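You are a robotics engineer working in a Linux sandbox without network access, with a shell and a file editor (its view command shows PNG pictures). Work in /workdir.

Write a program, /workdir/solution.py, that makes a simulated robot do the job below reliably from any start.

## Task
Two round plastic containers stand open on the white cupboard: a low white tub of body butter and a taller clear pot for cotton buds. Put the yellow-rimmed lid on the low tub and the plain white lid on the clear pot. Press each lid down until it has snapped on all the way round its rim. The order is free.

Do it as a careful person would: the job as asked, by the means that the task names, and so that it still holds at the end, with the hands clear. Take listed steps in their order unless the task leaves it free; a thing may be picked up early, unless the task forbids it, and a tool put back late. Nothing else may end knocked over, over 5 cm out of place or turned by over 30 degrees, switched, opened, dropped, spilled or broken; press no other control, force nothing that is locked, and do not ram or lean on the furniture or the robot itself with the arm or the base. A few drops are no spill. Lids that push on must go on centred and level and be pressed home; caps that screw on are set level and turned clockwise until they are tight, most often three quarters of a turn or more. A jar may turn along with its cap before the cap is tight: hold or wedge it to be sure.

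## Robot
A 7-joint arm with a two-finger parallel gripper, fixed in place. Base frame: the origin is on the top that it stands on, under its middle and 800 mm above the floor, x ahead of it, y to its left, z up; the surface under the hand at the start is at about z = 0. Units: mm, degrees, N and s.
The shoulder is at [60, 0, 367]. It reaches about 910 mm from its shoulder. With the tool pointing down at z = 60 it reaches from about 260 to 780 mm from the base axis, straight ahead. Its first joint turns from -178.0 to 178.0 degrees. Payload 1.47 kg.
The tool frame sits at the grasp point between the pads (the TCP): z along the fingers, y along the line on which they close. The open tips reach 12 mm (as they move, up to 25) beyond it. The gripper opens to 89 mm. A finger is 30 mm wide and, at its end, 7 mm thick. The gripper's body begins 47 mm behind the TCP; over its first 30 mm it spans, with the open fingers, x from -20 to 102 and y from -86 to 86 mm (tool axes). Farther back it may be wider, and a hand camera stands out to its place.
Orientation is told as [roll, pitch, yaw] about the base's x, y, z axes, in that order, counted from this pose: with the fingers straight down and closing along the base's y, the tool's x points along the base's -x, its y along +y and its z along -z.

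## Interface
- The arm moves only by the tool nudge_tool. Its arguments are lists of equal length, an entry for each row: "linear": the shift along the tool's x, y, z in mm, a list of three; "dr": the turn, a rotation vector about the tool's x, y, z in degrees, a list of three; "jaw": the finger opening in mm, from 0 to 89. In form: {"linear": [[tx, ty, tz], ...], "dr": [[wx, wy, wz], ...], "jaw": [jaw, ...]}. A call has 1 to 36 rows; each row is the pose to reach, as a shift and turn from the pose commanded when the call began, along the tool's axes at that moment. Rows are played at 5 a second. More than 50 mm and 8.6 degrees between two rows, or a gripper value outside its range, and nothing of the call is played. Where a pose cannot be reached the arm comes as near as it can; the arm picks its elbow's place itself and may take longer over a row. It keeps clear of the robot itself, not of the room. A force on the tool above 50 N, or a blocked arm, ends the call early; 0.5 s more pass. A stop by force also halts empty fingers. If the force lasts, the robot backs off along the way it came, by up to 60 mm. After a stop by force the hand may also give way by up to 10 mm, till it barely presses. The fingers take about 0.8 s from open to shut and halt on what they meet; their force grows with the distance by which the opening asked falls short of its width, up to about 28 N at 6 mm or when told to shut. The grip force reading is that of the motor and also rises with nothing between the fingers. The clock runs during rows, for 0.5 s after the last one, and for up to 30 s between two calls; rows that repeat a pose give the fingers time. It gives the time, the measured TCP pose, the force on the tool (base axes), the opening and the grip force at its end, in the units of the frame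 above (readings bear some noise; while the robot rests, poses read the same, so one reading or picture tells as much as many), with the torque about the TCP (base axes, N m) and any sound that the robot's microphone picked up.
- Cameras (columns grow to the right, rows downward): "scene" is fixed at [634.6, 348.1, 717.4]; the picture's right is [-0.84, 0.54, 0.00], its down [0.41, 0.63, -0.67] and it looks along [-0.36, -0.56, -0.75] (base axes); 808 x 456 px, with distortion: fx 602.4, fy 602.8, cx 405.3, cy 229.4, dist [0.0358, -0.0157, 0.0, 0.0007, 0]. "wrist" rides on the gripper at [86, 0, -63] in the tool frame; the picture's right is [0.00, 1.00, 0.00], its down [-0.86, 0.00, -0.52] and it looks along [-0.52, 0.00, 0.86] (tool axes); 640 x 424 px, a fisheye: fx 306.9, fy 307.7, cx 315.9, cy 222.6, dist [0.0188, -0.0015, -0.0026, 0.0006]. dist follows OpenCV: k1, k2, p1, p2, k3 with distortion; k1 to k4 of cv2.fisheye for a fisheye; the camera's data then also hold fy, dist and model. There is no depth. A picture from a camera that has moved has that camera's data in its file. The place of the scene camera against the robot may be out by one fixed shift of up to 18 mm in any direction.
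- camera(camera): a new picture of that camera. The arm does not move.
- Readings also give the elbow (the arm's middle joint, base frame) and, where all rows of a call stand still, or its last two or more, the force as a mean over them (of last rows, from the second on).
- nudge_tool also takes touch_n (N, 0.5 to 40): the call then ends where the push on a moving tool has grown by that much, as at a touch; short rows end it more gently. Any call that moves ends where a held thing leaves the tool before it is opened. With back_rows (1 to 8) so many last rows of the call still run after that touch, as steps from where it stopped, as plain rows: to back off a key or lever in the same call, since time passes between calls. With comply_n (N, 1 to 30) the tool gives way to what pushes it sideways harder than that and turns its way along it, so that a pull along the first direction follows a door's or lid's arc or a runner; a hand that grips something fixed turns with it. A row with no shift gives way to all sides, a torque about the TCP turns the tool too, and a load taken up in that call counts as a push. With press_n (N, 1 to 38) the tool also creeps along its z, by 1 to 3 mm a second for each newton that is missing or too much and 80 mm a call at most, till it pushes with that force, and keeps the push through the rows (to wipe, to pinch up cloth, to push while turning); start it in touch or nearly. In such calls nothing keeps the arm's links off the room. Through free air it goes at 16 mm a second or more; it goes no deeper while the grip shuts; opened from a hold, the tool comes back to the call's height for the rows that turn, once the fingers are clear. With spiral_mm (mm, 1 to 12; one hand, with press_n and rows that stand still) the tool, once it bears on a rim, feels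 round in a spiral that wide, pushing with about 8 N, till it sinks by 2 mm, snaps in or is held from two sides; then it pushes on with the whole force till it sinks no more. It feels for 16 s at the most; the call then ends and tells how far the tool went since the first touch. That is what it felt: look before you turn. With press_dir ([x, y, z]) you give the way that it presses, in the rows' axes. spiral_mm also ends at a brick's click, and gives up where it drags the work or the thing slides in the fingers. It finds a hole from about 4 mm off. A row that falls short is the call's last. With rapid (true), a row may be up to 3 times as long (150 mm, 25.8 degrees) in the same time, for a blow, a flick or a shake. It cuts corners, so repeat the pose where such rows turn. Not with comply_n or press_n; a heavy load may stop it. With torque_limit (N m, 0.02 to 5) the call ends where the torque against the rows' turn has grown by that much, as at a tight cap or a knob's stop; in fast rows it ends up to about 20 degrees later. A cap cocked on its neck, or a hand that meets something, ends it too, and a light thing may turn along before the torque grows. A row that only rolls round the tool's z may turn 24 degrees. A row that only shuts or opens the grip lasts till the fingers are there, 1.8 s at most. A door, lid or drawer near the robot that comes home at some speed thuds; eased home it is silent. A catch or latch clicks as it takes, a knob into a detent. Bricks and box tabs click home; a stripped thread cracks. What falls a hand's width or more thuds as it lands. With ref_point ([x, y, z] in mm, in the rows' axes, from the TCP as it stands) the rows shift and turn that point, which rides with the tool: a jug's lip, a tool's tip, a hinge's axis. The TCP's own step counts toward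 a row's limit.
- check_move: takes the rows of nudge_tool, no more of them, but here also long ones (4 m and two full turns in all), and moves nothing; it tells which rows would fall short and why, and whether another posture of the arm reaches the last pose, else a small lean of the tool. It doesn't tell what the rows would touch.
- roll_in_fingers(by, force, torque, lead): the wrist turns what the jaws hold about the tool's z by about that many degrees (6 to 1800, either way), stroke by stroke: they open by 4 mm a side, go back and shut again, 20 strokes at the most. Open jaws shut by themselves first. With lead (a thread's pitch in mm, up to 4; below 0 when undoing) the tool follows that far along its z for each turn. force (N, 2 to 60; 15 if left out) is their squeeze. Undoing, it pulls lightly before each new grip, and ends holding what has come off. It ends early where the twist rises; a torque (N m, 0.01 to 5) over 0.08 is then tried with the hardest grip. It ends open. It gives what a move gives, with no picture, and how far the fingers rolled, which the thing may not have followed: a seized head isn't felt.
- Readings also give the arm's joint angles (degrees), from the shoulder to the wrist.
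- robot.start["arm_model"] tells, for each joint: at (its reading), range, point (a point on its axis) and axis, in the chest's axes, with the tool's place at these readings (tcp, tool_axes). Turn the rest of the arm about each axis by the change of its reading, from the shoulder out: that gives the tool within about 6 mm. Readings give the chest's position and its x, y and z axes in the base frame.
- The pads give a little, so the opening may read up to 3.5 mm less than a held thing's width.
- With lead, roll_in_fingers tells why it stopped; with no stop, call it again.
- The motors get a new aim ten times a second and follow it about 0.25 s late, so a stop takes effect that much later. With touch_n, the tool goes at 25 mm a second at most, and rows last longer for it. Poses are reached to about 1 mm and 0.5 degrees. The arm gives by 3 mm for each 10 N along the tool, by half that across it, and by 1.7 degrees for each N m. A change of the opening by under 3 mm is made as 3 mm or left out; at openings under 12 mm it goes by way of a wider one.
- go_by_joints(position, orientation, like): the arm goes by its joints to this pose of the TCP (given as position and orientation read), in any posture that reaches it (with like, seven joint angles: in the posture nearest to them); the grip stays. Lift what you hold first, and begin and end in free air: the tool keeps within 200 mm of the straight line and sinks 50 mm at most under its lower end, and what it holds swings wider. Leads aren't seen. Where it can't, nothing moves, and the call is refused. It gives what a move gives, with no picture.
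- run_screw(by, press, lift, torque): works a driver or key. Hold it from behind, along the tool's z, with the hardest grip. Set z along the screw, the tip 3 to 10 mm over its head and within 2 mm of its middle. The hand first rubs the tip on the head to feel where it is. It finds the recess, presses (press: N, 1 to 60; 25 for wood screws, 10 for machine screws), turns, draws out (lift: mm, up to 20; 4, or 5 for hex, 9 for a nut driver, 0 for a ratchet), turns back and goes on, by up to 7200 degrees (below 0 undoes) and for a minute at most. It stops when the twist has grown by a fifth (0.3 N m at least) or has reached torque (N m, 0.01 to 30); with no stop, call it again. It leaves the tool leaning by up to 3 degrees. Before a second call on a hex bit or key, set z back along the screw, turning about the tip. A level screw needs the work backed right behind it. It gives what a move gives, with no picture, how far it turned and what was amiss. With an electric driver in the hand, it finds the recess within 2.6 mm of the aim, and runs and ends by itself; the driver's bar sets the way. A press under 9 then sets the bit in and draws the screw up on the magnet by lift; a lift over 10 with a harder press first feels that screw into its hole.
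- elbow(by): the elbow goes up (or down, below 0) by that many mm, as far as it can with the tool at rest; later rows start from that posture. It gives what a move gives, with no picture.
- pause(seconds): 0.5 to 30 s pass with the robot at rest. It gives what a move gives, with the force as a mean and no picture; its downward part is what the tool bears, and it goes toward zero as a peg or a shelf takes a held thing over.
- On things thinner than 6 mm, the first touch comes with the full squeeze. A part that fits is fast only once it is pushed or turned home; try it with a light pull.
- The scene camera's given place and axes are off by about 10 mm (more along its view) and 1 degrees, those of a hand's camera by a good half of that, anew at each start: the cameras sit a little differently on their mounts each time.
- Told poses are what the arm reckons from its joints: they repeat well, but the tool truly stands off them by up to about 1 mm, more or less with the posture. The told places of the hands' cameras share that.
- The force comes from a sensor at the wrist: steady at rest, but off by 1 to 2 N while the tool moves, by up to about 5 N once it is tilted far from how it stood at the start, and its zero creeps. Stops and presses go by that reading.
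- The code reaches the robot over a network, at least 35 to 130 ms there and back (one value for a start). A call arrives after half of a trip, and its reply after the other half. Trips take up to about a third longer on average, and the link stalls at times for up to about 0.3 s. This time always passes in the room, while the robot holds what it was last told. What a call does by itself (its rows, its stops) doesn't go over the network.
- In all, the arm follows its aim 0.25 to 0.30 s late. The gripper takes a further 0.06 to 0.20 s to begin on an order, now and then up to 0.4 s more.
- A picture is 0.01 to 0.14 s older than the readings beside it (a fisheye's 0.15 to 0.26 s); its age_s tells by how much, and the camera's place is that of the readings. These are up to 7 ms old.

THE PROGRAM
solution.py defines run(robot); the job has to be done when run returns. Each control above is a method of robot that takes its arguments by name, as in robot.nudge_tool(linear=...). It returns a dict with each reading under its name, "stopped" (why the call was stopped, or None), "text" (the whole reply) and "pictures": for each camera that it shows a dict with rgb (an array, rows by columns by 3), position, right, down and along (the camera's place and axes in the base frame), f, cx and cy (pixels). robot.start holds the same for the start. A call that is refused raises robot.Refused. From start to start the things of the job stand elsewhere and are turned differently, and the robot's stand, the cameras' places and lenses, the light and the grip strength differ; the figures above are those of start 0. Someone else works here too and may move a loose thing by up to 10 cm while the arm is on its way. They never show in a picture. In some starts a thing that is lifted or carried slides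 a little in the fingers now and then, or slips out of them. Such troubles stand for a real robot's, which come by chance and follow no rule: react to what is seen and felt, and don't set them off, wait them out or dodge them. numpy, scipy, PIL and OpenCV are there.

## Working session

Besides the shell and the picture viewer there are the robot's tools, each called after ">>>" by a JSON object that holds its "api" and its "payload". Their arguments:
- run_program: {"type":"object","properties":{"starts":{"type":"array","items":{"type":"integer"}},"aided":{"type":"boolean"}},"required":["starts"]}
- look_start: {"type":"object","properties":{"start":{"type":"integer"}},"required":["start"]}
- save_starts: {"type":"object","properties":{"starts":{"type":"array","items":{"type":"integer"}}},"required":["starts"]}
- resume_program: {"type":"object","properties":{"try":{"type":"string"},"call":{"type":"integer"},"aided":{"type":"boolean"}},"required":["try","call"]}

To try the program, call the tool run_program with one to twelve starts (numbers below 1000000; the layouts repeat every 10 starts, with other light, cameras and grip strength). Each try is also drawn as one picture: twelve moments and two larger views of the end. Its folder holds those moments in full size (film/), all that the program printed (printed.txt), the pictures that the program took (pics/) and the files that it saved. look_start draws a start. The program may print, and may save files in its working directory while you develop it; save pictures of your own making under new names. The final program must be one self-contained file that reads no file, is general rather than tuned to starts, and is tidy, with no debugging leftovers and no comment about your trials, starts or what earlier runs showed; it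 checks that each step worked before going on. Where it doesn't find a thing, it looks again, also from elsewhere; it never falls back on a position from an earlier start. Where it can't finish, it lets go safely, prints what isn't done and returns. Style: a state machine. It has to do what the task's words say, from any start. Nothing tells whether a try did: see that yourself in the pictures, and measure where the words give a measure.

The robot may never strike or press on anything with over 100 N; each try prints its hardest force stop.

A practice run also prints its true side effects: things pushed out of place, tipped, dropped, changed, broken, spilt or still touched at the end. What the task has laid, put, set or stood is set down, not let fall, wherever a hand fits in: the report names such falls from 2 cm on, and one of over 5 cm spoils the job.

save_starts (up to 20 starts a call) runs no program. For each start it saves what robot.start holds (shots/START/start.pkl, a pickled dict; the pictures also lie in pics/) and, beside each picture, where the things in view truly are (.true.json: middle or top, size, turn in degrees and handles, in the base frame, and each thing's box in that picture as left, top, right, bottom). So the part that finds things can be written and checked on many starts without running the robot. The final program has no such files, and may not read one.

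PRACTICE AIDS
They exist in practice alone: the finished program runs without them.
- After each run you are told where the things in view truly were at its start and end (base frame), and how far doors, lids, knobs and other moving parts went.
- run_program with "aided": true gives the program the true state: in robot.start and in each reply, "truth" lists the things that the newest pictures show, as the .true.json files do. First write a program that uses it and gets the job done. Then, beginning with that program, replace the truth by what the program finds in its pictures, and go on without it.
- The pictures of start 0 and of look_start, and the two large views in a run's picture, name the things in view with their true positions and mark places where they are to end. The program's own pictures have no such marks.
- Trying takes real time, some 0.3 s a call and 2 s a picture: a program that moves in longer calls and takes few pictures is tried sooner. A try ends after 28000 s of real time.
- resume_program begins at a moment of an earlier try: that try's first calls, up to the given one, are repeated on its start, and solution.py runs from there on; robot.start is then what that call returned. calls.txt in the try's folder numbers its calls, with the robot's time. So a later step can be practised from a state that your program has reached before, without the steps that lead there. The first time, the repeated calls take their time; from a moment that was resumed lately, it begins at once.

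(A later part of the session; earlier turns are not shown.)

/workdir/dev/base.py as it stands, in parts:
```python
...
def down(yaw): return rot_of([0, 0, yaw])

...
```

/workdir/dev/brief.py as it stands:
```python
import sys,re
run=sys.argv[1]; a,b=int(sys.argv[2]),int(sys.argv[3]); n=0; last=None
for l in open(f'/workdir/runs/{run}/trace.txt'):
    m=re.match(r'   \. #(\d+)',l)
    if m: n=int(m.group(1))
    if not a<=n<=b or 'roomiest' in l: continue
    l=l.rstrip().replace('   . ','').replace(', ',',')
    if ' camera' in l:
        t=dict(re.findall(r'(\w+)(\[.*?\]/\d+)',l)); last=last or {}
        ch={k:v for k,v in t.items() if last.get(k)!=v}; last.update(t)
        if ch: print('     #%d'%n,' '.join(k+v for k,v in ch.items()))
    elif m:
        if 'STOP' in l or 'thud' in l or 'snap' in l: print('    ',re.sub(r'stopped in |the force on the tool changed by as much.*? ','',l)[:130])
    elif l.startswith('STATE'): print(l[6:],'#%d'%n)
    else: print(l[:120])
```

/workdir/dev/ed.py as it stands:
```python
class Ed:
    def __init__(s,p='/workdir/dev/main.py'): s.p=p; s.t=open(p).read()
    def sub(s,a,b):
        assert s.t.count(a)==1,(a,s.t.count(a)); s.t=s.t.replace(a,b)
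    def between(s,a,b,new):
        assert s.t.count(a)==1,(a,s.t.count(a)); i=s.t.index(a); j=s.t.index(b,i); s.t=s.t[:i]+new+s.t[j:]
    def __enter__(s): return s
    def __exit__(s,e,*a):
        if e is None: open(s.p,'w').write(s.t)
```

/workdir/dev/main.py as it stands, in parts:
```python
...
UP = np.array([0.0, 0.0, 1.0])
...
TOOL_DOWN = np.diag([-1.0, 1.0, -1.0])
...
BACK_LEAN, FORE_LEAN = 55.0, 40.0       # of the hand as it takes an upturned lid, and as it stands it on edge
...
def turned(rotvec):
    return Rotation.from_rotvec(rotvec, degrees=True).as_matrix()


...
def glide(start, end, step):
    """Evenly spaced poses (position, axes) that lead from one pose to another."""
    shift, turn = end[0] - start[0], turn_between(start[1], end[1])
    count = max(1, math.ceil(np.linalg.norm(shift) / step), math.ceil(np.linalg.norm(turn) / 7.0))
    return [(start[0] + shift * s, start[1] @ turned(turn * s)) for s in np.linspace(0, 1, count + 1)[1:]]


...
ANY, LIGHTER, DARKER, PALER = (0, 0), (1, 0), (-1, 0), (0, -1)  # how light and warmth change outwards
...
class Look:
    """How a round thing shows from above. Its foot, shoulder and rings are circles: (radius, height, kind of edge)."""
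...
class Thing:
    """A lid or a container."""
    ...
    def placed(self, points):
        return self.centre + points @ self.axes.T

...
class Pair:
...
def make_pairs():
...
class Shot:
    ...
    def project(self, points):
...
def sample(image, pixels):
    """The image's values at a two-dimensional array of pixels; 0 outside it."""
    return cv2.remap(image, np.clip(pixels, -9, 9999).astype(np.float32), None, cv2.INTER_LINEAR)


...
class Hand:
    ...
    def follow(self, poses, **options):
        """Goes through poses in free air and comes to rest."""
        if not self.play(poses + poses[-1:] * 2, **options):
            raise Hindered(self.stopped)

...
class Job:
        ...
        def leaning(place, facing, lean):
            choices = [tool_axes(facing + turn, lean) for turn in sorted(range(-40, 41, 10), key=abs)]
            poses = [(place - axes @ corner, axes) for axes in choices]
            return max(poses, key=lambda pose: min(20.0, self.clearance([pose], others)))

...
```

```bash
cd /workdir/dev && cat > e34.py <<'EOF'
from ed import Ed
with Ed() as e:
    e.sub("""    FOREARM_BULGE = np.array([[36.0, -86.0, 8.0], [84.0, -68.0, 77.0]])  # along the forearm, the elbow's axis and across
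""","""    # From the elbow: along the forearm, along the elbow's axis, and across both.
    FOREARM_BULGE = np.array([[36.0, -86.0, 8.0], [84.0, -68.0, 77.0]])
""")
    e.between("def make_pairs","    return [Pair(yellow","""def make_pairs():
    label = (25.5, 7.5, LIGHTER), (22.4, 7.5, DARKER)
    yellow = Thing('the yellow-rimmed lid', 36.0, 10.0,
                   Look((34.1, 0.6, PALER), (34.3, 7.8, PALER), label, 0.65, 0.38),
                   Look((34.3, 2.2, PALER), (34.1, 9.4, PALER), ((32.3, 10.0, LIGHTER),), 0.55, 0.09))
    white = Thing('the white lid', 37.0, 12.0,
                  Look((36.8, 0.0, ANY), (36.5, 11.2, ANY), ((36.9, 10.9, ANY),), 0.55),
                  Look((36.8, 0.0, ANY), (35.4, 12.0, LIGHTER), ((35.4, 12.0, ANY),), 0.55, 0.11))
    tub = Thing('the low tub', 32.0, 49.0,
                Look((31.5, 4.1, LIGHTER), (31.6, 49.0, ANY), ((30.4, 49.0, LIGHTER),), 0.43))
    pot = Thing('the clear pot', 35.5, 91.0,
                Look((35.4, 1.4, LIGHTER), (35.4, 91.0, LIGHTER), (), 0.43))
""")
    e.sub("for inner, outer in ((24, 35), (0, 18), (42, 54))]","\n             for inner, outer in ((24, 35), (0, 18), (42, 54))]")
    e.sub("astype(np.float32) \n","astype(np.float32)\n")
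    e.sub("(shot.project(thing.placed(p)) for p in (points, points + 0.1 * along, points * [1.01, 1.01, 1]))","(shot.project(thing.placed(p))\n                              for p in (points, points + 0.1 * along, points * [1.01, 1.01, 1]))")
    e.sub("""    slope = np.where(kind.any(1)[:, None], np.maximum((change * kind[:, None]).sum(2), 0), np.linalg.norm(change, axis=2))
""","""    as_expected = np.maximum((change * kind[:, None]).sum(2), 0)
    slope = np.where(kind.any(1)[:, None], as_expected, np.linalg.norm(change, axis=2))
""")
    e.sub("""        slopes = [dx + 1j * dy for dx, dy in (np.gradient(sample(image, pixels)) for image in (shot.light, shot.warmth))]
""","""        gradients = (np.gradient(sample(image, pixels)) for image in (shot.light, shot.warmth))
        slopes = [dx + 1j * dy for dx, dy in gradients]
""")
    e.sub("""        orientation = Rotation.from_matrix(axes @ TOOL_DOWN).as_euler('xyz', degrees=True)
""","""        orientation = Rotation.from_matrix(axes @ TOOL_DOWN).as_euler('xyz', degrees=True).tolist()
""")
    e.sub("orientation=orientation.tolist(), like","orientation=orientation, like")
    e.sub("""            hand.follow(glide(hand.goal, (hand.position, hand.axes @ turned(-math.copysign(90, hand.wrist_roll) * UP)), 30))
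""","""            quarter_turn = turned(-math.copysign(90.0, hand.wrist_roll) * UP)
            hand.follow(glide(hand.goal, (hand.position, hand.axes @ quarter_turn), 30.0))
""")
    e.sub("HOOK_TILT * (1 - s)) for s in np.linspace(0, 1, 9)[1:]]","HOOK_TILT * (1 - s)) for s in np.arange(1, 9) / 8]")
    e.sub("""        self.grip = np.array([*(lid.centre - hand.position) @ hand.axes, 0.0, math.degrees(math.atan2(down[0], down[2]))])
""","""        pitch = math.degrees(math.atan2(down[0], down[2]))
        self.grip = np.array([*(lid.centre - hand.position) @ hand.axes, 0.0, pitch])
""")
    e.sub("by `tilt`, and has it this far outside and over the rim.","by `tilt` and has it this far outside and over the rim.")
    e.sub("The tool's pose that lowers the lid's side","The tool's pose that dips the lid's side")
    e.sub("""        return leaning(centre + 1.5 * UP, self.wall.angle + 180, -BACK_LEAN), leaning(on_edge, self.wall.angle, FORE_LEAN)
""","""        return (leaning(centre + 1.5 * UP, self.wall.angle + 180, -BACK_LEAN),
                leaning(on_edge, self.wall.angle, FORE_LEAN))
""")
    e.sub("""        return max((np.mean(three, axis=0) for three in itertools.combinations_with_replacement(self.spots, 3)), key=room)
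""","""        between = [np.mean(three, axis=0) for three in itertools.combinations_with_replacement(self.spots, 3)]
        return max(between, key=room)
""")
    e.sub("    label = (25.5, 7.5, LIGHTER), (22.4, 7.5, DARKER)\n","    inner_rings = (25.5, 7.5, LIGHTER), (22.4, 7.5, DARKER)\n")
    e.sub("(34.3, 7.8, PALER), label,","(34.3, 7.8, PALER), inner_rings,")
EOF
cp main.py main_v5.py; python e34.py; awk 'length>120{print FNR": "$0}' main.py; diff <(python -c "import main_v5 as m; print(m.make_pairs())") <(python -c "import main as m; print(m.make_pairs())") && echo same; cp main.py ../solution.py
```

```text
same
```

>>> {"api": "run_program", "payload": {"starts": [1010,1011,1012,1013,1014,1015,1016,1017,1018,1019]}}

```text
start 1010: the program ran to its end; ended at 273 s after 168 calls; force stops 0; side effects: none; picture: runs/028_start1010/film.png
truly, at the start (base frame, mm): body butter jar middle [288.0, -161.0, 25.0], turned 89.0 degrees; cotton bud pot middle [579.0, -121.0, 46.0], turned -78.0 degrees; lid middle [400.0, -150.0, 5.0], turned 180.0 degrees; cotton bud pot cap middle [400.0, 0.0, 6.0], turned 180.0 degrees; cotton bud middle [556.0, -119.0, 40.0], turned -96.0 degrees; cotton bud middle [559.0, -133.0, 40.0], turned -60.0 degrees; cotton bud middle [562.0, -106.0, 40.0], turned -132.0 degrees; cotton bud middle [570.0, -142.0, 40.0], turned -24.0 degrees
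truly, at the end (base frame, mm): body butter jar middle [287.0, -165.0, 25.0], turned 88.0 degrees; cotton bud pot middle [579.0, -124.0, 46.0], turned -77.0 degrees; cotton bud pot cap middle [579.0, -124.0, 88.0], turned -180.0 degrees; cotton bud middle [601.0, -126.0, 40.0], turned 85.0 degrees; cotton bud middle [598.0, -112.0, 40.0], turned 121.0 degrees; cotton bud middle [587.0, -103.0, 40.0], turned 157.0 degrees; cotton bud middle [573.0, -102.0, 40.0], turned -167.0 degrees; cotton bud middle [561.0, -110.0, 40.0], turned -131.0 degrees; cotton bud middle [556.0, -122.0, 40.0], turned -95.0 degrees; lid middle [287.0, -165.0, 48.0], turned -138.0 degrees; oil warmer switch middle [874.0, -48.0, -10.0], turned to -12.0 degrees (shut -12.0, open 12.0); oil warmer plug middle [900.0, -288.0, 65.0], turned 180.0 degrees; oil warmer middle [910.0, -104.0, -30.0], turned 180.0 degrees; oil warmer cord middle [903.0, -250.0, -25.0]; warming cup middle [897.0, 86.0, -20.0], turned 60.0 degrees
truly, parts that move: left cupboard door turns from 0 (shut) to 108 (open) degrees: 0 at the start, 0 to 0 on the way, 0 at the end; oil warmer switch turns from -12 (shut) to 12 (open) degrees: -12 at the start, -12 to -12 on the way, -12 at the end
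Done: the yellow-rimmed lid snapped on the low tub.
Done: the white lid snapped on the clear pot.

start 1011: the program ran to its end; ended at 206 s after 133 calls; force stops 0; side effects: none; picture: runs/028_start1011/film.png
truly, at the start (base frame, mm): body butter jar middle [643.0, -125.0, 25.0], turned -161.0 degrees; cotton bud pot middle [554.0, -22.0, 46.0], turned -167.0 degrees; cotton bud middle [542.0, -3.0, 40.0], turned -149.0 degrees; cotton bud middle [533.0, -13.0, 40.0], turned -113.0 degrees; cotton bud middle [556.0, 1.0, 40.0], turned 175.0 degrees; cotton bud middle [532.0, -27.0, 40.0], turned -77.0 degrees; cotton bud pot cap middle [450.0, 0.0, 6.0], turned 180.0 degrees; cotton bud middle [569.0, -5.0, 40.0], turned 139.0 degrees; cotton bud middle [539.0, -39.0, 40.0], turned -41.0 degrees; cotton bud middle [576.0, -17.0, 40.0], turned 103.0 degrees; cotton bud middle [552.0, -45.0, 40.0], turned -5.0 degrees; cotton bud middle [575.0, -31.0, 40.0], turned 67.0 degrees; cotton bud middle [566.0, -42.0, 40.0], turned 31.0 degrees; lid middle [450.0, -150.0, 5.0], turned 180.0 degrees
truly, at the end (base frame, mm): body butter jar middle [644.0, -125.0, 25.0], turned -160.0 degrees; cotton bud pot middle [553.0, -25.0, 46.0], turned -168.0 degrees; cotton bud pot cap middle [553.0, -25.0, 88.0], turned -120.0 degrees; cotton bud middle [569.0, -8.0, 40.0], turned 138.0 degrees; cotton bud middle [576.0, -20.0, 40.0], turned 102.0 degrees; cotton bud middle [556.0, -2.0, 40.0], turned 174.0 degrees; cotton bud middle [542.0, -5.0, 40.0], turned -150.0 degrees; cotton bud middle [565.0, -45.0, 40.0], turned 30.0 degrees; cotton bud middle [533.0, -16.0, 40.0], turned -114.0 degrees; lid middle [644.0, -125.0, 48.0], turned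 -179.0 degrees; oil warmer switch middle [924.0, -48.0, -10.0], turned to -12.0 degrees (shut -12.0, open 12.0); warming cup middle [947.0, 86.0, -20.0], turned 60.0 degrees; hair oil bottle middle [900.0, 200.0, 4.0], turned 180.0 degrees
truly, parts that move: oil warmer switch turns from -12 (shut) to 12 (open) degrees: -12 at the start, -12 to -12 on the way, -12 at the end; left cupboard door turns from 0 (shut) to 108 (open) degrees: 0 at the start, 0 to 0 on the way, 0 at the end
Done: the yellow-rimmed lid snapped on the low tub.
Done: the white lid snapped on the clear pot.

start 1012: the program ran to its end; ended at 216 s after 133 calls; force stops 0; side effects: none; picture: runs/028_start1012/film.png
truly, at the start (base frame, mm): body butter jar middle [525.0, -106.0, 25.0], turned -108.0 degrees; cotton bud pot middle [545.0, -7.0, 46.0], turned -81.0 degrees; lid middle [400.0, -150.0, 5.0], turned 180.0 degrees; cotton bud pot cap middle [400.0, 0.0, 6.0], turned 180.0 degrees; cotton bud middle [525.0, -18.0, 40.0], turned -63.0 degrees; cotton bud middle [535.0, -28.0, 40.0], turned -27.0 degrees; cotton bud middle [522.0, -4.0, 40.0], turned -99.0 degrees; cotton bud middle [549.0, -30.0, 40.0], turned 9.0 degrees; cotton bud middle [529.0, 9.0, 40.0], turned -135.0 degrees; cotton bud middle [561.0, -23.0, 40.0], turned 45.0 degrees; cotton bud middle [541.0, 15.0, 40.0], turned -171.0 degrees; cotton bud middle [568.0, -11.0, 40.0], turned 81.0 degrees; cotton bud middle [555.0, 13.0, 40.0], turned 153.0 degrees; cotton bud middle [565.0, 3.0, 40.0], turned 117.0 degrees
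truly, at the end (base frame, mm): body butter jar middle [523.0, -108.0, 25.0], turned -107.0 degrees; cotton bud pot middle [545.0, -11.0, 46.0], turned -83.0 degrees; cotton bud pot cap middle [545.0, -11.0, 88.0], turned -175.0 degrees; cotton bud middle [523.0, -7.0, 40.0], turned -101.0 degrees; cotton bud middle [530.0, 6.0, 40.0], turned -137.0 degrees; cotton bud middle [525.0, -20.0, 40.0], turned -65.0 degrees; cotton bud middle [542.0, 12.0, 40.0], turned -173.0 degrees; cotton bud middle [556.0, 9.0, 40.0], turned 151.0 degrees; cotton bud middle [566.0, -1.0, 40.0], turned 115.0 degrees; cotton bud middle [561.0, -27.0, 40.0], turned 43.0 degrees; lid middle [523.0, -108.0, 48.0], turned 145.0 degrees; oil warmer switch middle [874.0, -48.0, -10.0], turned to -12.0 degrees (shut -12.0, open 12.0); warming cup middle [897.0, 86.0, -20.0], turned 60.0 degrees; hair oil bottle middle [850.0, 200.0, 4.0], turned 180.0 degrees; oil warmer middle [910.0, -104.0, -30.0], turned 180.0 degrees
truly, parts that move: oil warmer switch turns from -12 (shut) to 12 (open) degrees: -12 at the start, -12 to -12 on the way, -12 at the end; left cupboard door turns from 0 (shut) to 108 (open) degrees: 0 at the start, 0 to 0 on the way, 0 at the end
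Done: the yellow-rimmed lid snapped on the low tub.
Done: the white lid snapped on the clear pot.

start 1013: the program ran to its end; ended at 230 s after 143 calls; force stops 0; side effects: none; picture: runs/028_start1013/film.png
truly, at the start (base frame, mm): body butter jar middle [361.0, -88.0, 25.0], turned -107.0 degrees; cotton bud pot middle [602.0, -115.0, 46.0], turned 93.0 degrees; cotton bud middle [580.0, -109.0, 40.0], turned -105.0 degrees; cotton bud middle [588.0, -97.0, 40.0], turned -141.0 degrees; cotton bud middle [581.0, -123.0, 40.0], turned -69.0 degrees; cotton bud middle [601.0, -92.0, 40.0], turned -177.0 degrees; cotton bud middle [590.0, -134.0, 40.0], turned -33.0 degrees; cotton bud middle [614.0, -96.0, 40.0], turned 147.0 degrees; cotton bud middle [603.0, -138.0, 40.0], turned 3.0 degrees; cotton bud middle [623.0, -107.0, 40.0], turned 111.0 degrees; cotton bud middle [616.0, -133.0, 40.0], turned 39.0 degrees; cotton bud middle [624.0, -121.0, 40.0], turned 75.0 degrees; lid middle [450.0, -150.0, 5.0], turned -180.0 degrees; cotton bud pot cap middle [450.0, 0.0, 6.0], turned -180.0 degrees
truly, at the end (base frame, mm): body butter jar middle [361.0, -91.0, 25.0], turned -107.0 degrees; cotton bud pot middle [603.0, -120.0, 46.0], turned 91.0 degrees; cotton bud pot cap middle [603.0, -120.0, 88.0], turned 180.0 degrees; cotton bud middle [624.0, -114.0, 39.0], turned 109.0 degrees; cotton bud middle [602.0, -98.0, 39.0], turned -179.0 degrees; lid middle [361.0, -91.0, 48.0], turned -105.0 degrees; oil warmer switch middle [924.0, -48.0, -10.0], turned to -12.0 degrees (shut -12.0, open 12.0); oil warmer plug middle [950.0, -288.0, 65.0], turned -180.0 degrees; oil warmer middle [960.0, -104.0, -30.0], turned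 -180.0 degrees; oil warmer cord middle [953.0, -249.0, -25.0]; warming cup middle [947.0, 86.0, -20.0], turned 60.0 degrees
truly, parts that move: left cupboard door turns from 0 (shut) to 108 (open) degrees: 0 at the start, 0 to 0 on the way, 0 at the end; oil warmer switch turns from -12 (shut) to 12 (open) degrees: -12 at the start, -12 to -12 on the way, -12 at the end
Done: the yellow-rimmed lid snapped on the low tub.
Done: the white lid snapped on the clear pot.

start 1014: the program ran to its end; ended at 236 s after 156 calls; force stops 0; side effects: none; picture: runs/028_start1014/film.png
truly, at the start (base frame, mm): body butter jar middle [583.0, -44.0, 25.0], turned 146.0 degrees; cotton bud pot middle [345.0, -5.0, 46.0], turned 50.0 degrees; cotton bud middle [367.0, 0.0, 40.0], turned 104.0 degrees; cotton bud middle [360.0, 12.0, 40.0], turned 140.0 degrees; cotton bud middle [366.0, -14.0, 40.0], turned 68.0 degrees; cotton bud middle [347.0, 18.0, 40.0], turned 176.0 degrees; cotton bud middle [357.0, -25.0, 40.0], turned 32.0 degrees; cotton bud middle [333.0, 14.0, 40.0], turned -148.0 degrees; cotton bud pot cap middle [450.0, 0.0, 6.0], turned 180.0 degrees; cotton bud middle [343.0, -28.0, 40.0], turned -4.0 degrees; cotton bud middle [324.0, 4.0, 40.0], turned -112.0 degrees; cotton bud middle [330.0, -23.0, 40.0], turned -40.0 degrees; cotton bud middle [323.0, -11.0, 40.0], turned -76.0 degrees; lid middle [450.0, -150.0, 5.0], turned 180.0 degrees
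truly, at the end (base frame, mm): body butter jar middle [584.0, -47.0, 25.0], turned 146.0 degrees; cotton bud pot middle [345.0, -8.0, 46.0], turned 49.0 degrees; cotton bud pot cap middle [345.0, -8.0, 88.0], turned -123.0 degrees; cotton bud middle [347.0, 15.0, 40.0], turned 175.0 degrees; cotton bud middle [360.0, 10.0, 40.0], turned 140.0 degrees; cotton bud middle [334.0, 12.0, 40.0], turned -149.0 degrees; cotton bud middle [325.0, 2.0, 40.0], turned -113.0 degrees; cotton bud middle [366.0, -17.0, 40.0], turned 67.0 degrees; lid middle [584.0, -47.0, 48.0], turned -167.0 degrees
truly, parts that move: oil warmer switch turns from -12 (shut) to 12 (open) degrees: -12 at the start, -12 to -12 on the way, -12 at the end; left cupboard door turns from 0 (shut) to 108 (open) degrees: 0 at the start, 0 to 0 on the way, 0 at the end
Done: the yellow-rimmed lid snapped on the low tub.
Done: the white lid snapped on the clear pot.

start 1015: the program ran to its end; ended at 224 s after 144 calls; force stops 0; side effects: none; picture: runs/028_start1015/film.png
truly, at the start (base frame, mm): body butter jar middle [552.0, 318.0, 25.0], turned 97.0 degrees; cotton bud pot middle [362.0, 447.0, 46.0], turned 31.0 degrees; cotton bud middle [342.0, 435.0, 40.0], turned -59.0 degrees; cotton bud middle [353.0, 426.0, 40.0], turned -23.0 degrees; cotton bud middle [339.0, 449.0, 40.0], turned -95.0 degrees; cotton bud middle [367.0, 425.0, 40.0], turned 13.0 degrees; cotton bud middle [345.0, 462.0, 40.0], turned -131.0 degrees; cotton bud middle [379.0, 432.0, 40.0], turned 49.0 degrees; cotton bud middle [357.0, 469.0, 40.0], turned -167.0 degrees; cotton bud middle [385.0, 445.0, 40.0], turned 85.0 degrees; cotton bud middle [371.0, 468.0, 40.0], turned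 157.0 degrees; cotton bud middle [381.0, 459.0, 40.0], turned 121.0 degrees; cotton bud pot cap middle [318.0, 318.0, 6.0], turned -135.0 degrees; lid middle [424.0, 212.0, 5.0], turned -135.0 degrees
truly, at the end (base frame, mm): body butter jar middle [556.0, 315.0, 25.0], turned 97.0 degrees; cotton bud pot middle [366.0, 443.0, 46.0], turned 33.0 degrees; cotton bud pot cap middle [366.0, 443.0, 88.0], turned -123.0 degrees; cotton bud middle [360.0, 465.0, 39.0], turned -165.0 degrees; cotton bud middle [348.0, 457.0, 40.0], turned -129.0 degrees; cotton bud middle [375.0, 464.0, 39.0], turned 159.0 degrees; cotton bud middle [384.0, 456.0, 39.0], turned 124.0 degrees; cotton bud middle [343.0, 443.0, 39.0], turned -92.0 degrees; cotton bud middle [389.0, 444.0, 39.0], turned 88.0 degrees; cotton bud middle [384.0, 429.0, 39.0], turned 52.0 degrees; lid middle [556.0, 315.0, 48.0], turned -135.0 degrees; hair oil bottle middle [495.0, 778.0, 4.0], turned -135.0 degrees; oil warmer switch middle [687.0, 620.0, -10.0], turned to -12.0 degrees (shut -12.0, open 12.0); warming cup middle [609.0, 731.0, -20.0], turned 105.0 degrees
truly, parts that move: oil warmer switch turns from -12 (shut) to 12 (open) degrees: -12 at the start, -12 to -12 on the way, -12 at the end; left cupboard door turns from 0 (shut) to 108 (open) degrees: 0 at the start, 0 to 0 on the way, 0 at the end
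Done: the yellow-rimmed lid snapped on the low tub.
Done: the white lid snapped on the clear pot.

start 1016: the program ran to its end; ended at 320 s after 191 calls; force stops 0; side effects: none; picture: runs/028_start1016/film.png
truly, at the start (base frame, mm): body butter jar middle [619.0, 102.0, 25.0], turned -78.0 degrees; cotton bud pot middle [644.0, 2.0, 46.0], turned 122.0 degrees; cotton bud pot cap middle [450.0, 50.0, 6.0], turned 180.0 degrees
truly, at the end (base frame, mm): body butter jar middle [619.0, 96.0, 25.0], turned -79.0 degrees; cotton bud pot middle [644.0, -4.0, 46.0], turned 124.0 degrees; cotton bud pot cap middle [644.0, -4.0, 88.0], turned -180.0 degrees; cotton bud middle [643.0, -27.0, 40.0], turned -2.0 degrees; cotton bud middle [658.0, -22.0, 39.0], turned 34.0 degrees; cotton bud middle [628.0, -20.0, 39.0], turned -38.0 degrees; cotton bud middle [666.0, 0.0, 39.0], turned 106.0 degrees; cotton bud middle [659.0, 13.0, 39.0], turned 142.0 degrees; cotton bud middle [622.0, 3.0, 40.0], turned -110.0 degrees; cotton bud middle [644.0, 18.0, 39.0], turned 178.0 degrees; cotton bud middle [630.0, 14.0, 39.0], turned -146.0 degrees; lid middle [619.0, 96.0, 48.0], turned -175.0 degrees; oil warmer switch middle [924.0, 2.0, -10.0], turned to -12.0 degrees (shut -12.0, open 12.0); warming cup middle [947.0, 136.0, -20.0], turned 60.0 degrees; oil warmer middle [960.0, -54.0, -30.0], turned 180.0 degrees; oil warmer plug middle [950.0, -238.0, 65.0], turned 180.0 degrees
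truly, parts that move: oil warmer switch turns from -12 (shut) to 12 (open) degrees: -12 at the start, -12 to -12 on the way, -12 at the end; left cupboard door turns from 0 (shut) to 108 (open) degrees: 0 at the start, 0 to 0 on the way, 0 at the end
Done: the yellow-rimmed lid snapped on the low tub.
Done: the white lid snapped on the clear pot.

start 1017: the program ran to its end; ended at 245 s after 145 calls; force stops 0; side effects: none; picture: runs/028_start1017/film.png
truly, at the start (base frame, mm): body butter jar middle [585.0, -226.0, 25.0], turned -44.0 degrees; cotton bud pot middle [612.0, 69.0, 46.0], turned 24.0 degrees; cotton bud middle [601.0, 49.0, 40.0], turned -30.0 degrees; cotton bud middle [614.0, 46.0, 40.0], turned 6.0 degrees; cotton bud middle [591.0, 60.0, 40.0], turned -66.0 degrees; cotton bud middle [627.0, 52.0, 40.0], turned 42.0 degrees; cotton bud middle [590.0, 74.0, 40.0], turned -102.0 degrees; cotton bud middle [634.0, 64.0, 40.0], turned 78.0 degrees; cotton bud middle [597.0, 86.0, 40.0], turned -138.0 degrees; cotton bud pot cap middle [450.0, 0.0, 6.0], turned -180.0 degrees; cotton bud middle [633.0, 78.0, 40.0], turned 114.0 degrees; cotton bud middle [610.0, 92.0, 40.0], turned -174.0 degrees; cotton bud middle [623.0, 89.0, 40.0], turned 150.0 degrees; lid middle [450.0, -150.0, 5.0], turned -180.0 degrees
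truly, at the end (base frame, mm): body butter jar middle [585.0, -229.0, 25.0], turned -44.0 degrees; cotton bud pot middle [610.0, 66.0, 46.0], turned 23.0 degrees; cotton bud pot cap middle [610.0, 66.0, 88.0], turned 176.0 degrees; cotton bud middle [622.0, 86.0, 40.0], turned 149.0 degrees; cotton bud middle [631.0, 75.0, 40.0], turned 113.0 degrees; cotton bud middle [608.0, 89.0, 40.0], turned -175.0 degrees; cotton bud middle [595.0, 83.0, 40.0], turned -139.0 degrees; lid middle [585.0, -229.0, 48.0], turned -174.0 degrees; hair oil bottle middle [900.0, 200.0, 4.0], turned -180.0 degrees; warming cup middle [947.0, 86.0, -20.0], turned 60.0 degrees; oil warmer switch middle [924.0, -48.0, -10.0], turned to -12.0 degrees (shut -12.0, open 12.0); oil warmer middle [960.0, -104.0, -30.0], turned -180.0 degrees
truly, parts that move: oil warmer switch turns from -12 (shut) to 12 (open) degrees: -12 at the start, -12 to -12 on the way, -12 at the end; left cupboard door turns from 0 (shut) to 108 (open) degrees: 0 at the start, 0 to 0 on the way, 0 at the end
Done: the yellow-rimmed lid snapped on the low tub.
Done: the white lid snapped on the clear pot.

start 1018: the program ran to its end; ended at 216 s after 133 calls; force stops 0; side effects: none; picture: runs/028_start1018/film.png
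truly, at the start (base frame, mm): body butter jar middle [579.0, -166.0, 25.0], turned 102.0 degrees; cotton bud pot middle [496.0, 62.0, 46.0], turned -95.0 degrees; cotton bud middle [475.0, 71.0, 40.0], turned -113.0 degrees; cotton bud middle [474.0, 57.0, 40.0], turned -77.0 degrees; cotton bud middle [484.0, 82.0, 40.0], turned -149.0 degrees; cotton bud middle [481.0, 45.0, 40.0], turned -41.0 degrees; cotton bud middle [498.0, 85.0, 40.0], turned 175.0 degrees; cotton bud middle [494.0, 39.0, 40.0], turned -5.0 degrees; cotton bud middle [511.0, 79.0, 40.0], turned 139.0 degrees; cotton bud middle [508.0, 42.0, 40.0], turned 31.0 degrees; cotton bud middle [518.0, 67.0, 40.0], turned 103.0 degrees; cotton bud middle [517.0, 53.0, 40.0], turned 67.0 degrees; cotton bud pot cap middle [400.0, 0.0, 6.0], turned -180.0 degrees; lid middle [400.0, -150.0, 5.0], turned -180.0 degrees
truly, at the end (base frame, mm): body butter jar middle [579.0, -169.0, 25.0], turned 103.0 degrees; cotton bud pot middle [495.0, 58.0, 46.0], turned -94.0 degrees; cotton bud pot cap middle [495.0, 58.0, 88.0], turned -165.0 degrees; lid middle [579.0, -169.0, 48.0], turned -175.0 degrees; hair oil bottle middle [850.0, 200.0, 4.0], turned -180.0 degrees; oil warmer switch middle [874.0, -48.0, -10.0], turned to -12.0 degrees (shut -12.0, open 12.0); warming cup middle [897.0, 86.0, -20.0], turned 60.0 degrees
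truly, parts that move: oil warmer switch turns from -12 (shut) to 12 (open) degrees: -12 at the start, -12 to -12 on the way, -12 at the end; left cupboard door turns from 0 (shut) to 108 (open) degrees: 0 at the start, 0 to 0 on the way, 0 at the end
Done: the yellow-rimmed lid snapped on the low tub.
Done: the white lid snapped on the clear pot.

start 1019: the program ran to its end; ended at 204 s after 133 calls; force stops 0; side effects: none; picture: runs/028_start1019/film.png
truly, at the start (base frame, mm): body butter jar middle [548.0, -118.0, 25.0], turned 174.0 degrees; cotton bud pot middle [507.0, 31.0, 46.0], turned 85.0 degrees; cotton bud middle [509.0, 54.0, 40.0], turned 175.0 degrees; cotton bud middle [495.0, 50.0, 40.0], turned -149.0 degrees; cotton bud middle [522.0, 48.0, 40.0], turned 139.0 degrees; cotton bud middle [486.0, 40.0, 40.0], turned -113.0 degrees; cotton bud middle [529.0, 36.0, 40.0], turned 103.0 degrees; cotton bud middle [485.0, 26.0, 40.0], turned -77.0 degrees; cotton bud middle [528.0, 22.0, 40.0], turned 67.0 degrees; cotton bud middle [492.0, 14.0, 40.0], turned -41.0 degrees; cotton bud middle [519.0, 11.0, 40.0], turned 31.0 degrees; cotton bud middle [505.0, 8.0, 40.0], turned -5.0 degrees; cotton bud pot cap middle [400.0, 0.0, 6.0], turned 180.0 degrees; hair oil bottle cap middle [850.0, 200.0, 52.0], turned 180.0 degrees
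truly, at the end (base frame, mm): body butter jar middle [547.0, -121.0, 25.0], turned 173.0 degrees; cotton bud pot middle [508.0, 28.0, 46.0], turned 85.0 degrees; cotton bud pot cap middle [508.0, 28.0, 88.0], turned -149.0 degrees; cotton bud middle [529.0, 19.0, 40.0], turned 67.0 degrees; cotton bud middle [510.0, 51.0, 40.0], turned 175.0 degrees; cotton bud middle [530.0, 33.0, 40.0], turned 102.0 degrees; cotton bud middle [523.0, 45.0, 40.0], turned 138.0 degrees; lid middle [547.0, -121.0, 48.0], turned 170.0 degrees; oil warmer switch middle [874.0, -48.0, -10.0], turned to -12.0 degrees (shut -12.0, open 12.0); hair oil bottle middle [850.0, 200.0, 4.0], turned 180.0 degrees; warming cup middle [897.0, 86.0, -20.0], turned 60.0 degrees
truly, parts that move: oil warmer switch turns from -12 (shut) to 12 (open) degrees: -12 at the start, -12 to -12 on the way, -12 at the end; left cupboard door turns from 0 (shut) to 108 (open) degrees: 0 at the start, 0 to 0 on the way, 0 at the end
Done: the yellow-rimmed lid snapped on the low tub.
Done: the white lid snapped on the clear pot.
```

View /workdir/runs/028_start1016/film.png

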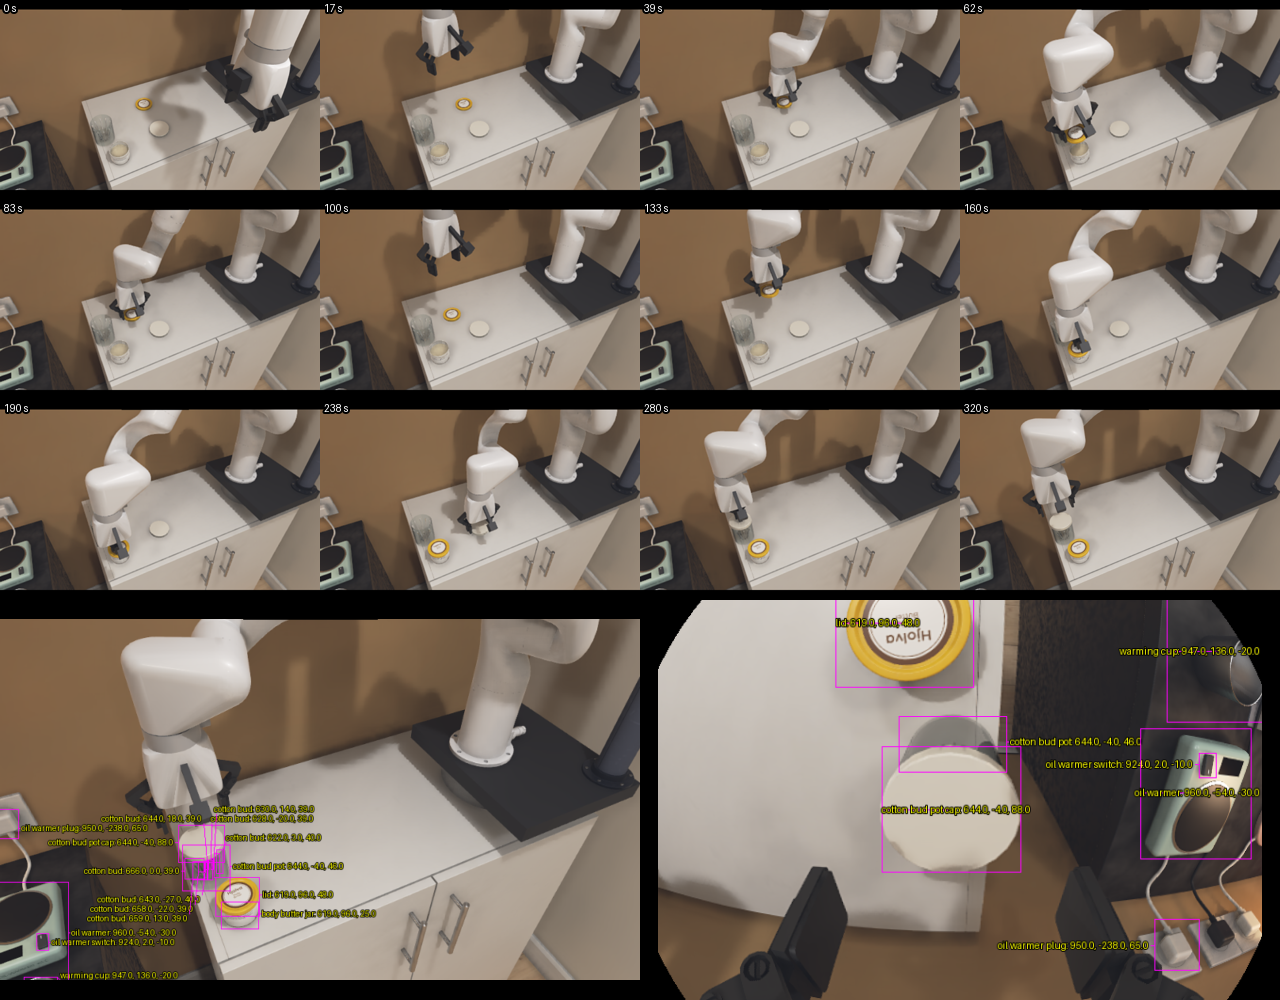

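```bash
cd /workdir && ls runs/028_start1016; head -5 runs/028_start1016/calls.txt | cut -c1-300; for r in runs/028_*; do echo $r $(grep -c -i snap $r/calls.txt) $(grep -c Hindered $r/printed.txt); done; cut -c1-110 runs/028_start1016/calls.txt | sed -n '20,110p' | awk '{printf "%s | ", $0} NR%3==0{print ""}' | cut -c1-330 | head -40
```

```text
calls.txt
film
film.png
pics
printed.txt
solution.py
1 1.7 s nudge_tool
2 3.5 s go_by_joints
3 4.8 s nudge_tool
4 4.9 s camera
5 6.4 s nudge_tool
runs/028_start1010 0 0
runs/028_start1011 0 0
runs/028_start1012 0 0
runs/028_start1013 0 0
runs/028_start1014 0 0
runs/028_start1015 0 0
runs/028_start1016 0 0
runs/028_start1017 0 0
runs/028_start1018 0 0
runs/028_start1019 0 0
20 27.5 s camera | 21 33.8 s nudge_tool | 22 33.9 s camera | 
23 36.3 s nudge_tool | 24 37.8 s nudge_tool | 25 39.0 s nudge_tool | 
26 41.5 s nudge_tool | 27 44.1 s go_by_joints | 28 46.2 s nudge_tool | 
29 46.3 s camera | 30 49.4 s nudge_tool | 31 49.5 s camera | 
32 51.4 s nudge_tool | 33 55.9 s nudge_tool | 34 57.4 s nudge_tool | 
35 57.5 s camera | 36 59.0 s nudge_tool | 37 60.8 s nudge_tool | 
38 62.0 s go_by_joints | 39 63.3 s nudge_tool | 40 63.4 s camera | 
41 66.5 s nudge_tool | 42 66.6 s camera | 43 68.5 s nudge_tool | 
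44 70.3 s go_by_joints | 45 71.6 s nudge_tool | 46 76.0 s nudge_tool | 
47 83.2 s nudge_tool | 48 84.5 s nudge_tool | 49 87.1 s nudge_tool | 
50 89.1 s go_by_joints | 51 90.4 s nudge_tool | 52 90.5 s camera | 
53 92.0 s nudge_tool | 54 94.0 s go_by_joints | 55 95.3 s nudge_tool | 
56 95.4 s camera | 57 96.8 s nudge_tool | 58 99.2 s go_by_joints | 
59 100.5 s nudge_tool | 60 100.6 s camera | 61 102.0 s nudge_tool | 
62 104.0 s go_by_joints | 63 105.3 s nudge_tool | 64 105.4 s camera | 
65 115.4 s nudge_tool | 66 117.4 s go_by_joints | 67 118.6 s nudge_tool | 
68 118.7 s camera | 69 125.0 s nudge_tool | 70 125.1 s camera | 
71 127.2 s nudge_tool | 72 128.8 s nudge_tool | 73 130.1 s nudge_tool | 
74 132.6 s nudge_tool | 75 134.4 s go_by_joints | 76 135.7 s nudge_tool | 
77 135.8 s camera | 78 138.9 s nudge_tool | 79 139.0 s camera | 
80 140.9 s nudge_tool | 81 145.3 s nudge_tool | 82 146.7 s nudge_tool | 
83 146.8 s camera | 84 148.1 s nudge_tool | 85 150.2 s nudge_tool | 
86 151.2 s go_by_joints | 87 152.4 s nudge_tool | 88 152.5 s camera | 
89 154.8 s nudge_tool | 90 154.9 s camera | 91 157.3 s nudge_tool | 
92 159.7 s nudge_tool | 93 162.0 s nudge_tool | 94 164.0 s nudge_tool | 
95 165.9 s nudge_tool | 96 168.1 s nudge_tool | 97 170.2 s nudge_tool | 
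98 172.4 s nudge_tool | 99 174.7 s nudge_tool | 100 176.7 s nudge_tool | 
101 179.0 s nudge_tool | 102 181.2 s nudge_tool | 103 183.3 s nudge_tool | 
104 185.6 s nudge_tool | 105 187.8 s nudge_tool | 106 189.8 s nudge_tool | 
107 191.3 s nudge_tool | 108 192.9 s nudge_tool | 109 194.8 s nudge_tool | 
110 195.8 s go_by_joints | 
```

```bash
cd /workdir && cp dev/main.py dev/main_v6.py && cat dev/main.py dev/shim.py > solution.py
```

```text
(no output)
```

>>> {"api": "run_program", "payload": {"starts": [1016,1010], "aided": true}}

```text
start 1016: the program ran to its end; ended at 215 s after 133 calls; force stops 0; side effects: none; picture: runs/029_start1016/film.png
truly, at the start (base frame, mm): body butter jar middle [619.0, 102.0, 25.0], turned -78.0 degrees; cotton bud pot middle [644.0, 2.0, 46.0], turned 122.0 degrees; cotton bud pot cap middle [450.0, 50.0, 6.0], turned 180.0 degrees
truly, at the end (base frame, mm): body butter jar middle [620.0, 98.0, 25.0], turned -78.0 degrees; cotton bud pot middle [644.0, -1.0, 46.0], turned 122.0 degrees; cotton bud pot cap middle [644.0, -1.0, 88.0], turned -180.0 degrees; cotton bud middle [630.0, -18.0, 40.0], turned -40.0 degrees; cotton bud middle [656.0, -20.0, 40.0], turned 32.0 degrees; cotton bud middle [623.0, 8.0, 40.0], turned -112.0 degrees; cotton bud middle [666.0, 5.0, 40.0], turned 104.0 degrees; cotton bud middle [633.0, 19.0, 40.0], turned -148.0 degrees; cotton bud middle [659.0, 17.0, 40.0], turned 140.0 degrees; cotton bud middle [646.0, 22.0, 40.0], turned 176.0 degrees; lid middle [620.0, 98.0, 48.0], turned -180.0 degrees; oil warmer switch middle [924.0, 2.0, -10.0], turned to -12.0 degrees (shut -12.0, open 12.0); warming cup middle [947.0, 136.0, -20.0], turned 60.0 degrees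; oil warmer middle [960.0, -54.0, -30.0], turned 180.0 degrees; oil warmer plug middle [950.0, -238.0, 65.0], turned 180.0 degrees; hair oil bottle middle [900.0, 250.0, 4.0], turned 180.0 degrees
truly, parts that move: oil warmer switch turns from -12 (shut) to 12 (open) degrees: -12 at the start, -12 to -12 on the way, -12 at the end; left cupboard door turns from 0 (shut) to 108 (open) degrees: 0 at the start, 0 to 0 on the way, 0 at the end
orie surv pick aim seat rele insp pres insp surv pick aim seat rele insp pres insp | rail 56 | t 214.6
Done: the yellow-rimmed lid snapped on the low tub.
Done: the white lid snapped on the clear pot.

start 1010: the program ran to its end; ended at 256 s after 161 calls; force stops 0; side effects: none; picture: runs/029_start1010/film.png
truly, at the start (base frame, mm): body butter jar middle [288.0, -161.0, 25.0], turned 89.0 degrees; cotton bud pot middle [579.0, -121.0, 46.0], turned -78.0 degrees; lid middle [400.0, -150.0, 5.0], turned 180.0 degrees; cotton bud pot cap middle [400.0, 0.0, 6.0], turned 180.0 degrees; cotton bud middle [556.0, -119.0, 40.0], turned -96.0 degrees; cotton bud middle [559.0, -133.0, 40.0], turned -60.0 degrees; cotton bud middle [562.0, -106.0, 40.0], turned -132.0 degrees; cotton bud middle [570.0, -142.0, 40.0], turned -24.0 degrees
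truly, at the end (base frame, mm): body butter jar middle [286.0, -164.0, 25.0], turned 89.0 degrees; cotton bud pot middle [578.0, -124.0, 46.0], turned -78.0 degrees; cotton bud pot cap middle [578.0, -124.0, 88.0], turned 180.0 degrees; cotton bud middle [601.0, -126.0, 40.0], turned 84.0 degrees; cotton bud middle [598.0, -113.0, 40.0], turned 120.0 degrees; cotton bud middle [587.0, -103.0, 40.0], turned 156.0 degrees; cotton bud middle [573.0, -102.0, 40.0], turned -168.0 degrees; cotton bud middle [561.0, -109.0, 40.0], turned -132.0 degrees; cotton bud middle [555.0, -122.0, 40.0], turned -96.0 degrees; lid middle [286.0, -164.0, 48.0], turned -131.0 degrees; oil warmer switch middle [874.0, -48.0, -10.0], turned to -12.0 degrees (shut -12.0, open 12.0); oil warmer plug middle [900.0, -288.0, 65.0], turned 180.0 degrees; oil warmer middle [910.0, -104.0, -30.0], turned 180.0 degrees; oil warmer cord middle [903.0, -250.0, -25.0]; warming cup middle [897.0, 86.0, -20.0], turned 60.0 degrees
truly, parts that move: left cupboard door turns from 0 (shut) to 108 (open) degrees: 0 at the start, 0 to 0 on the way, 0 at the end; oil warmer switch turns from -12 (shut) to 12 (open) degrees: -12 at the start, -12 to -12 on the way, -12 at the end
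orie surv pick aim reco surv pick aim seat rele insp pres insp surv pick aim seat rele insp pres insp | rail 13 | t 256.0
Hindered in step aim: stopped in row 5: the held thing left the tool; the commanded pose is now the measured one
Done: the yellow-rimmed lid snapped on the low tub.
Done: the white lid snapped on the clear pot.
```

```bash
cd /workdir && cp dev/main.py solution.py; python dev/brief.py 029_start1016 22 90 | grep -v '^   search [a-z]' | grep -v 'locate.*lid' | cut -c1-150 | head -30;  python dev/brief.py 029_start1010 0 200 | grep -v 'locate.*lid' | grep -v calibrate | cut -c1-150 | grep -B3 -A8 'survey' | head -70
```

```text
     #22 jar[619,102,25]/0 pot[644,2,46]/0 lid[450,-100,5]/0 cap[450,50,6]/0
   calibrate [1.89,2.6,0.77,0.47,0.18,0.22]
aim #25
     #29 lid[619,101,129]/0
   see_held_lid True grip [ 0.2 -0.3 20.6  0.1 -0.3] at [618.5 100.6 124.1] tilt 0.3 sup 0.88
   locate low tub [618.6 101.6   0. ] sup 0.70
     #31 lid[619,102,82]/0
   see_held_lid True grip [ 0.2 -0.2 20.4  0.  -0.2] at [618.9 101.3  77.3] tilt 0.3 sup 0.88
   locate low tub [618.6 101.5   0. ] sup 0.68
seat #31
     #34 feel_down t56 [619.0,97.4,64.9] [-0.1,0.2,-89.1] F [-0.2,-0.1,0.7] w 72.1 STOP row 6: a  tw2 rail82
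     #35 jar[619,99,25]/0 lid[619,99,50]/0
   see_held_lid True grip [ 0.1 -0.4 20.4  0.  -0.2] at [618.5  97.5  44.5] tilt 0.1 sup 0.86
release #35
inspect #36
     #40 lid[619,99,49]/0
press #42
     #45 push_down t72 [618.2,98.4,76.7] [0.9,0.2,-89.1] F [-2.9,-0.2,17.1] w 0.0  snap tw1 rail85
inspect #60
     #64 jar[620,98,25]/0 lid[620,98,48]/0
survey #67
pick #83
orient #0
survey #0
     #4 jar[288,-161,25]/0 pot[579,-121,46]/0 cap[400,0,6]/0 lid[400,-150,5]/0
   search yellow-rimmed lid [ 399.7 -150.8    0. ] sup 0.99
   search white lid [399.8  -0.6   0. ] sup 0.92
   search low tub [ 287.8 -161.7    0. ] sup 0.81
   search clear pot [ 579.5 -122.     0. ] sup 0.61
pick #16
aim #25
     #26 travel    t42 [398.9,-150.3,114.3] [0.1,0.1,-143.6] F [0.1,0.2,0.1] w 59.8 STOP row 5: the held thing left the tool; the comma
Hindered in step aim: stopped in row 5: the held thing left the tool; the commanded pose is now the measured one
recover #26
survey #28
     #32 lid[398,-152,5]/0
   search_strayed yellow-rimmed lid [ 397.3 -151.9   -0.4] tilt 1 upturned False sup 0.99
   search white lid [399.8  -0.4   0. ] sup 0.92
   search low tub [ 287.5 -161.4    0. ] sup 0.82
   search clear pot [ 579.5 -122.2    0. ] sup 0.60
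pick #44
aim #53
     #57 lid[288,-161,130]/1
--
inspect #88
     #92 jar[286,-164,25]/0 lid[286,-164,48]/0
   search yellow-rimmed lid [ 286.6 -162.7   44.8] sup 0.97
survey #95
   search yellow-rimmed lid [ 286.2 -163.2   44.8] sup 0.98
   search white lid [399.8  -0.5   0. ] sup 0.92
   search clear pot [ 579.6 -122.3    0. ] sup 0.60
pick #111
aim #120
     #124 cap[581,-121,132]/0
   see_held_lid True grip [ 0.4  0.8 19.4  0.1 -0.3] at [ 581.1 -121.5  125.8] tilt 0.3 sup 0.88
   locate clear pot [ 578.7 -121.2    0. ] sup 0.88
```

```bash
cd /workdir && cat > dev/seq.py <<'EOF'
import sys
run=sys.argv[1]
print(run,' '.join({'nudge_tool':'n','go_by_joints':'J','camera':'C'+l.split()[0]}.get(l.split()[-1],'?') for l in open(f'/workdir/runs/{run}/calls.txt')).replace('n J n ','T').replace(' n','n'))
EOF
for s in 1010 1011 1013 1014 1015 1016 1017; do python dev/seq.py 028_start$s; done; ls runs/028_start1016/pics | grep png | head -16 | tr '\n' ' '; python - <<'EOF'
import cv2,numpy as np,glob
fs=sorted(glob.glob('/workdir/runs/028_start1016/pics/*wrist.png'))[7:13]
ims=[]
for f in fs:
    i=cv2.imread(f)[60:400,110:530]; cv2.putText(i,f[-13:-10],(5,20),0,0.7,(0,0,255),2); ims.append(i)
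cv2.imwrite('/workdir/dev/v.png',np.vstack([np.hstack(ims[:3]),np.hstack(ims[3:])]))
EOF
```

```text
028_start1010 TC4 TC8 TC12 TC16 TC20n C22nnn TC29n C31nnn C35n TC40n C42nnnnnnnnnnnnnnnnnn TC64n C66n TC71 TC75 TC79 TC83 TC87n C89nnn TC96 Tnnn TC106 TC110 TC114 TC118 TC122n C124nnn TC131n C133nnn C137n TC142n C144nnnnnnnnnnnnnnnnnn TC166n C168
028_start1011 TC4 TC8 TC12 TC16 TC20n C22nnn TC29n C31nnn C35n TC40n C42nnnnnnnnnnnnnnnnnn TC64n C66n TC71 TC75 TC79 TC83 TC87n C89nnn TC96n C98nnn C102n TC107n C109nnnnnnnnnnnnnnnnnn TC131n C133
028_start1013 TC4 TC8 TC12 TC16 TC20n C22nnn TC29n C31nnn C35n TC40n C42nnnnnnnnnnnnnnnnnn TC64n C66n TC71 TC75 TC79 TC83 TC87n C89nnn TC96n C98nn C101n TC106n C108nnn C112n TC117n C119nnnnnnnnnnnnnnnnnn TC141n C143
028_start1014 TC4 TC8 TC12 TC16 TC20n C22nnn TC29n C31nnn C35n TC40n C42nnnnnnnnnnnnnnnnnn TC64n C66n TC71 TC75 TC79 TC83 TC87n C89nnn TC96n C98nnnn C103n TC108n C110nnnnnnnnnnnnnnnnnn TC132n C134 TC138 TC142 TC146 TC150 TC154n C156
028_start1015 TC4 TC8 TC12 TC16 TC20n C22nnn TC29n C31nnn C35n TC40n C42nnnnnnnnnnnnnnnnnn TC64n C66n TC71 TC75 TC79 TC83 TC87n C89nnn TC96n C98nn C101n TC106n C108nnnn C113n TC118n C120nnnnnnnnnnnnnnnnnn TC142n C144
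028_start1016 TC4 TC8 TC12 TC16 TC20n C22nnn TC29n C31nnn C35n TC40n C42 Tnnn TC52 TC56 TC60 TC64 TC68n C70nnn TC77n C79nnn C83n TC88n C90nnnnnnnnnnnnnnnnnn TC112n C114n TC119 TC123 TC127 TC131 TC135n C137nnn TC144n C146nn C149n TC154n C156nnn C160n TC165n C167nnnnnnnnnnnnnnnnnn TC189n C191
028_start1017 TC4 TC8 TC12 TC16 TC20n C22nnn TC29n C31nnn C35n TC40n C42nnnnnnnnnnnnnnnnnn TC64n C66n TC71 TC75 TC79 TC83 TC87n C89nnn TC96n C98nnn C102n TC107n C109nnnn C114n TC119n C121nnnnnnnnnnnnnnnnnn TC143n C145
000_scene.png 000_wrist.png 004_wrist.png 009_wrist.png 014_wrist.png 019_wrist.png 024_wrist.png 027_wrist.png 036_wrist.png 039_wrist.png 044_wrist.png 050_wrist.png 052_wrist.png 066_wrist.png 071_wrist.png 076_wrist.png 
```

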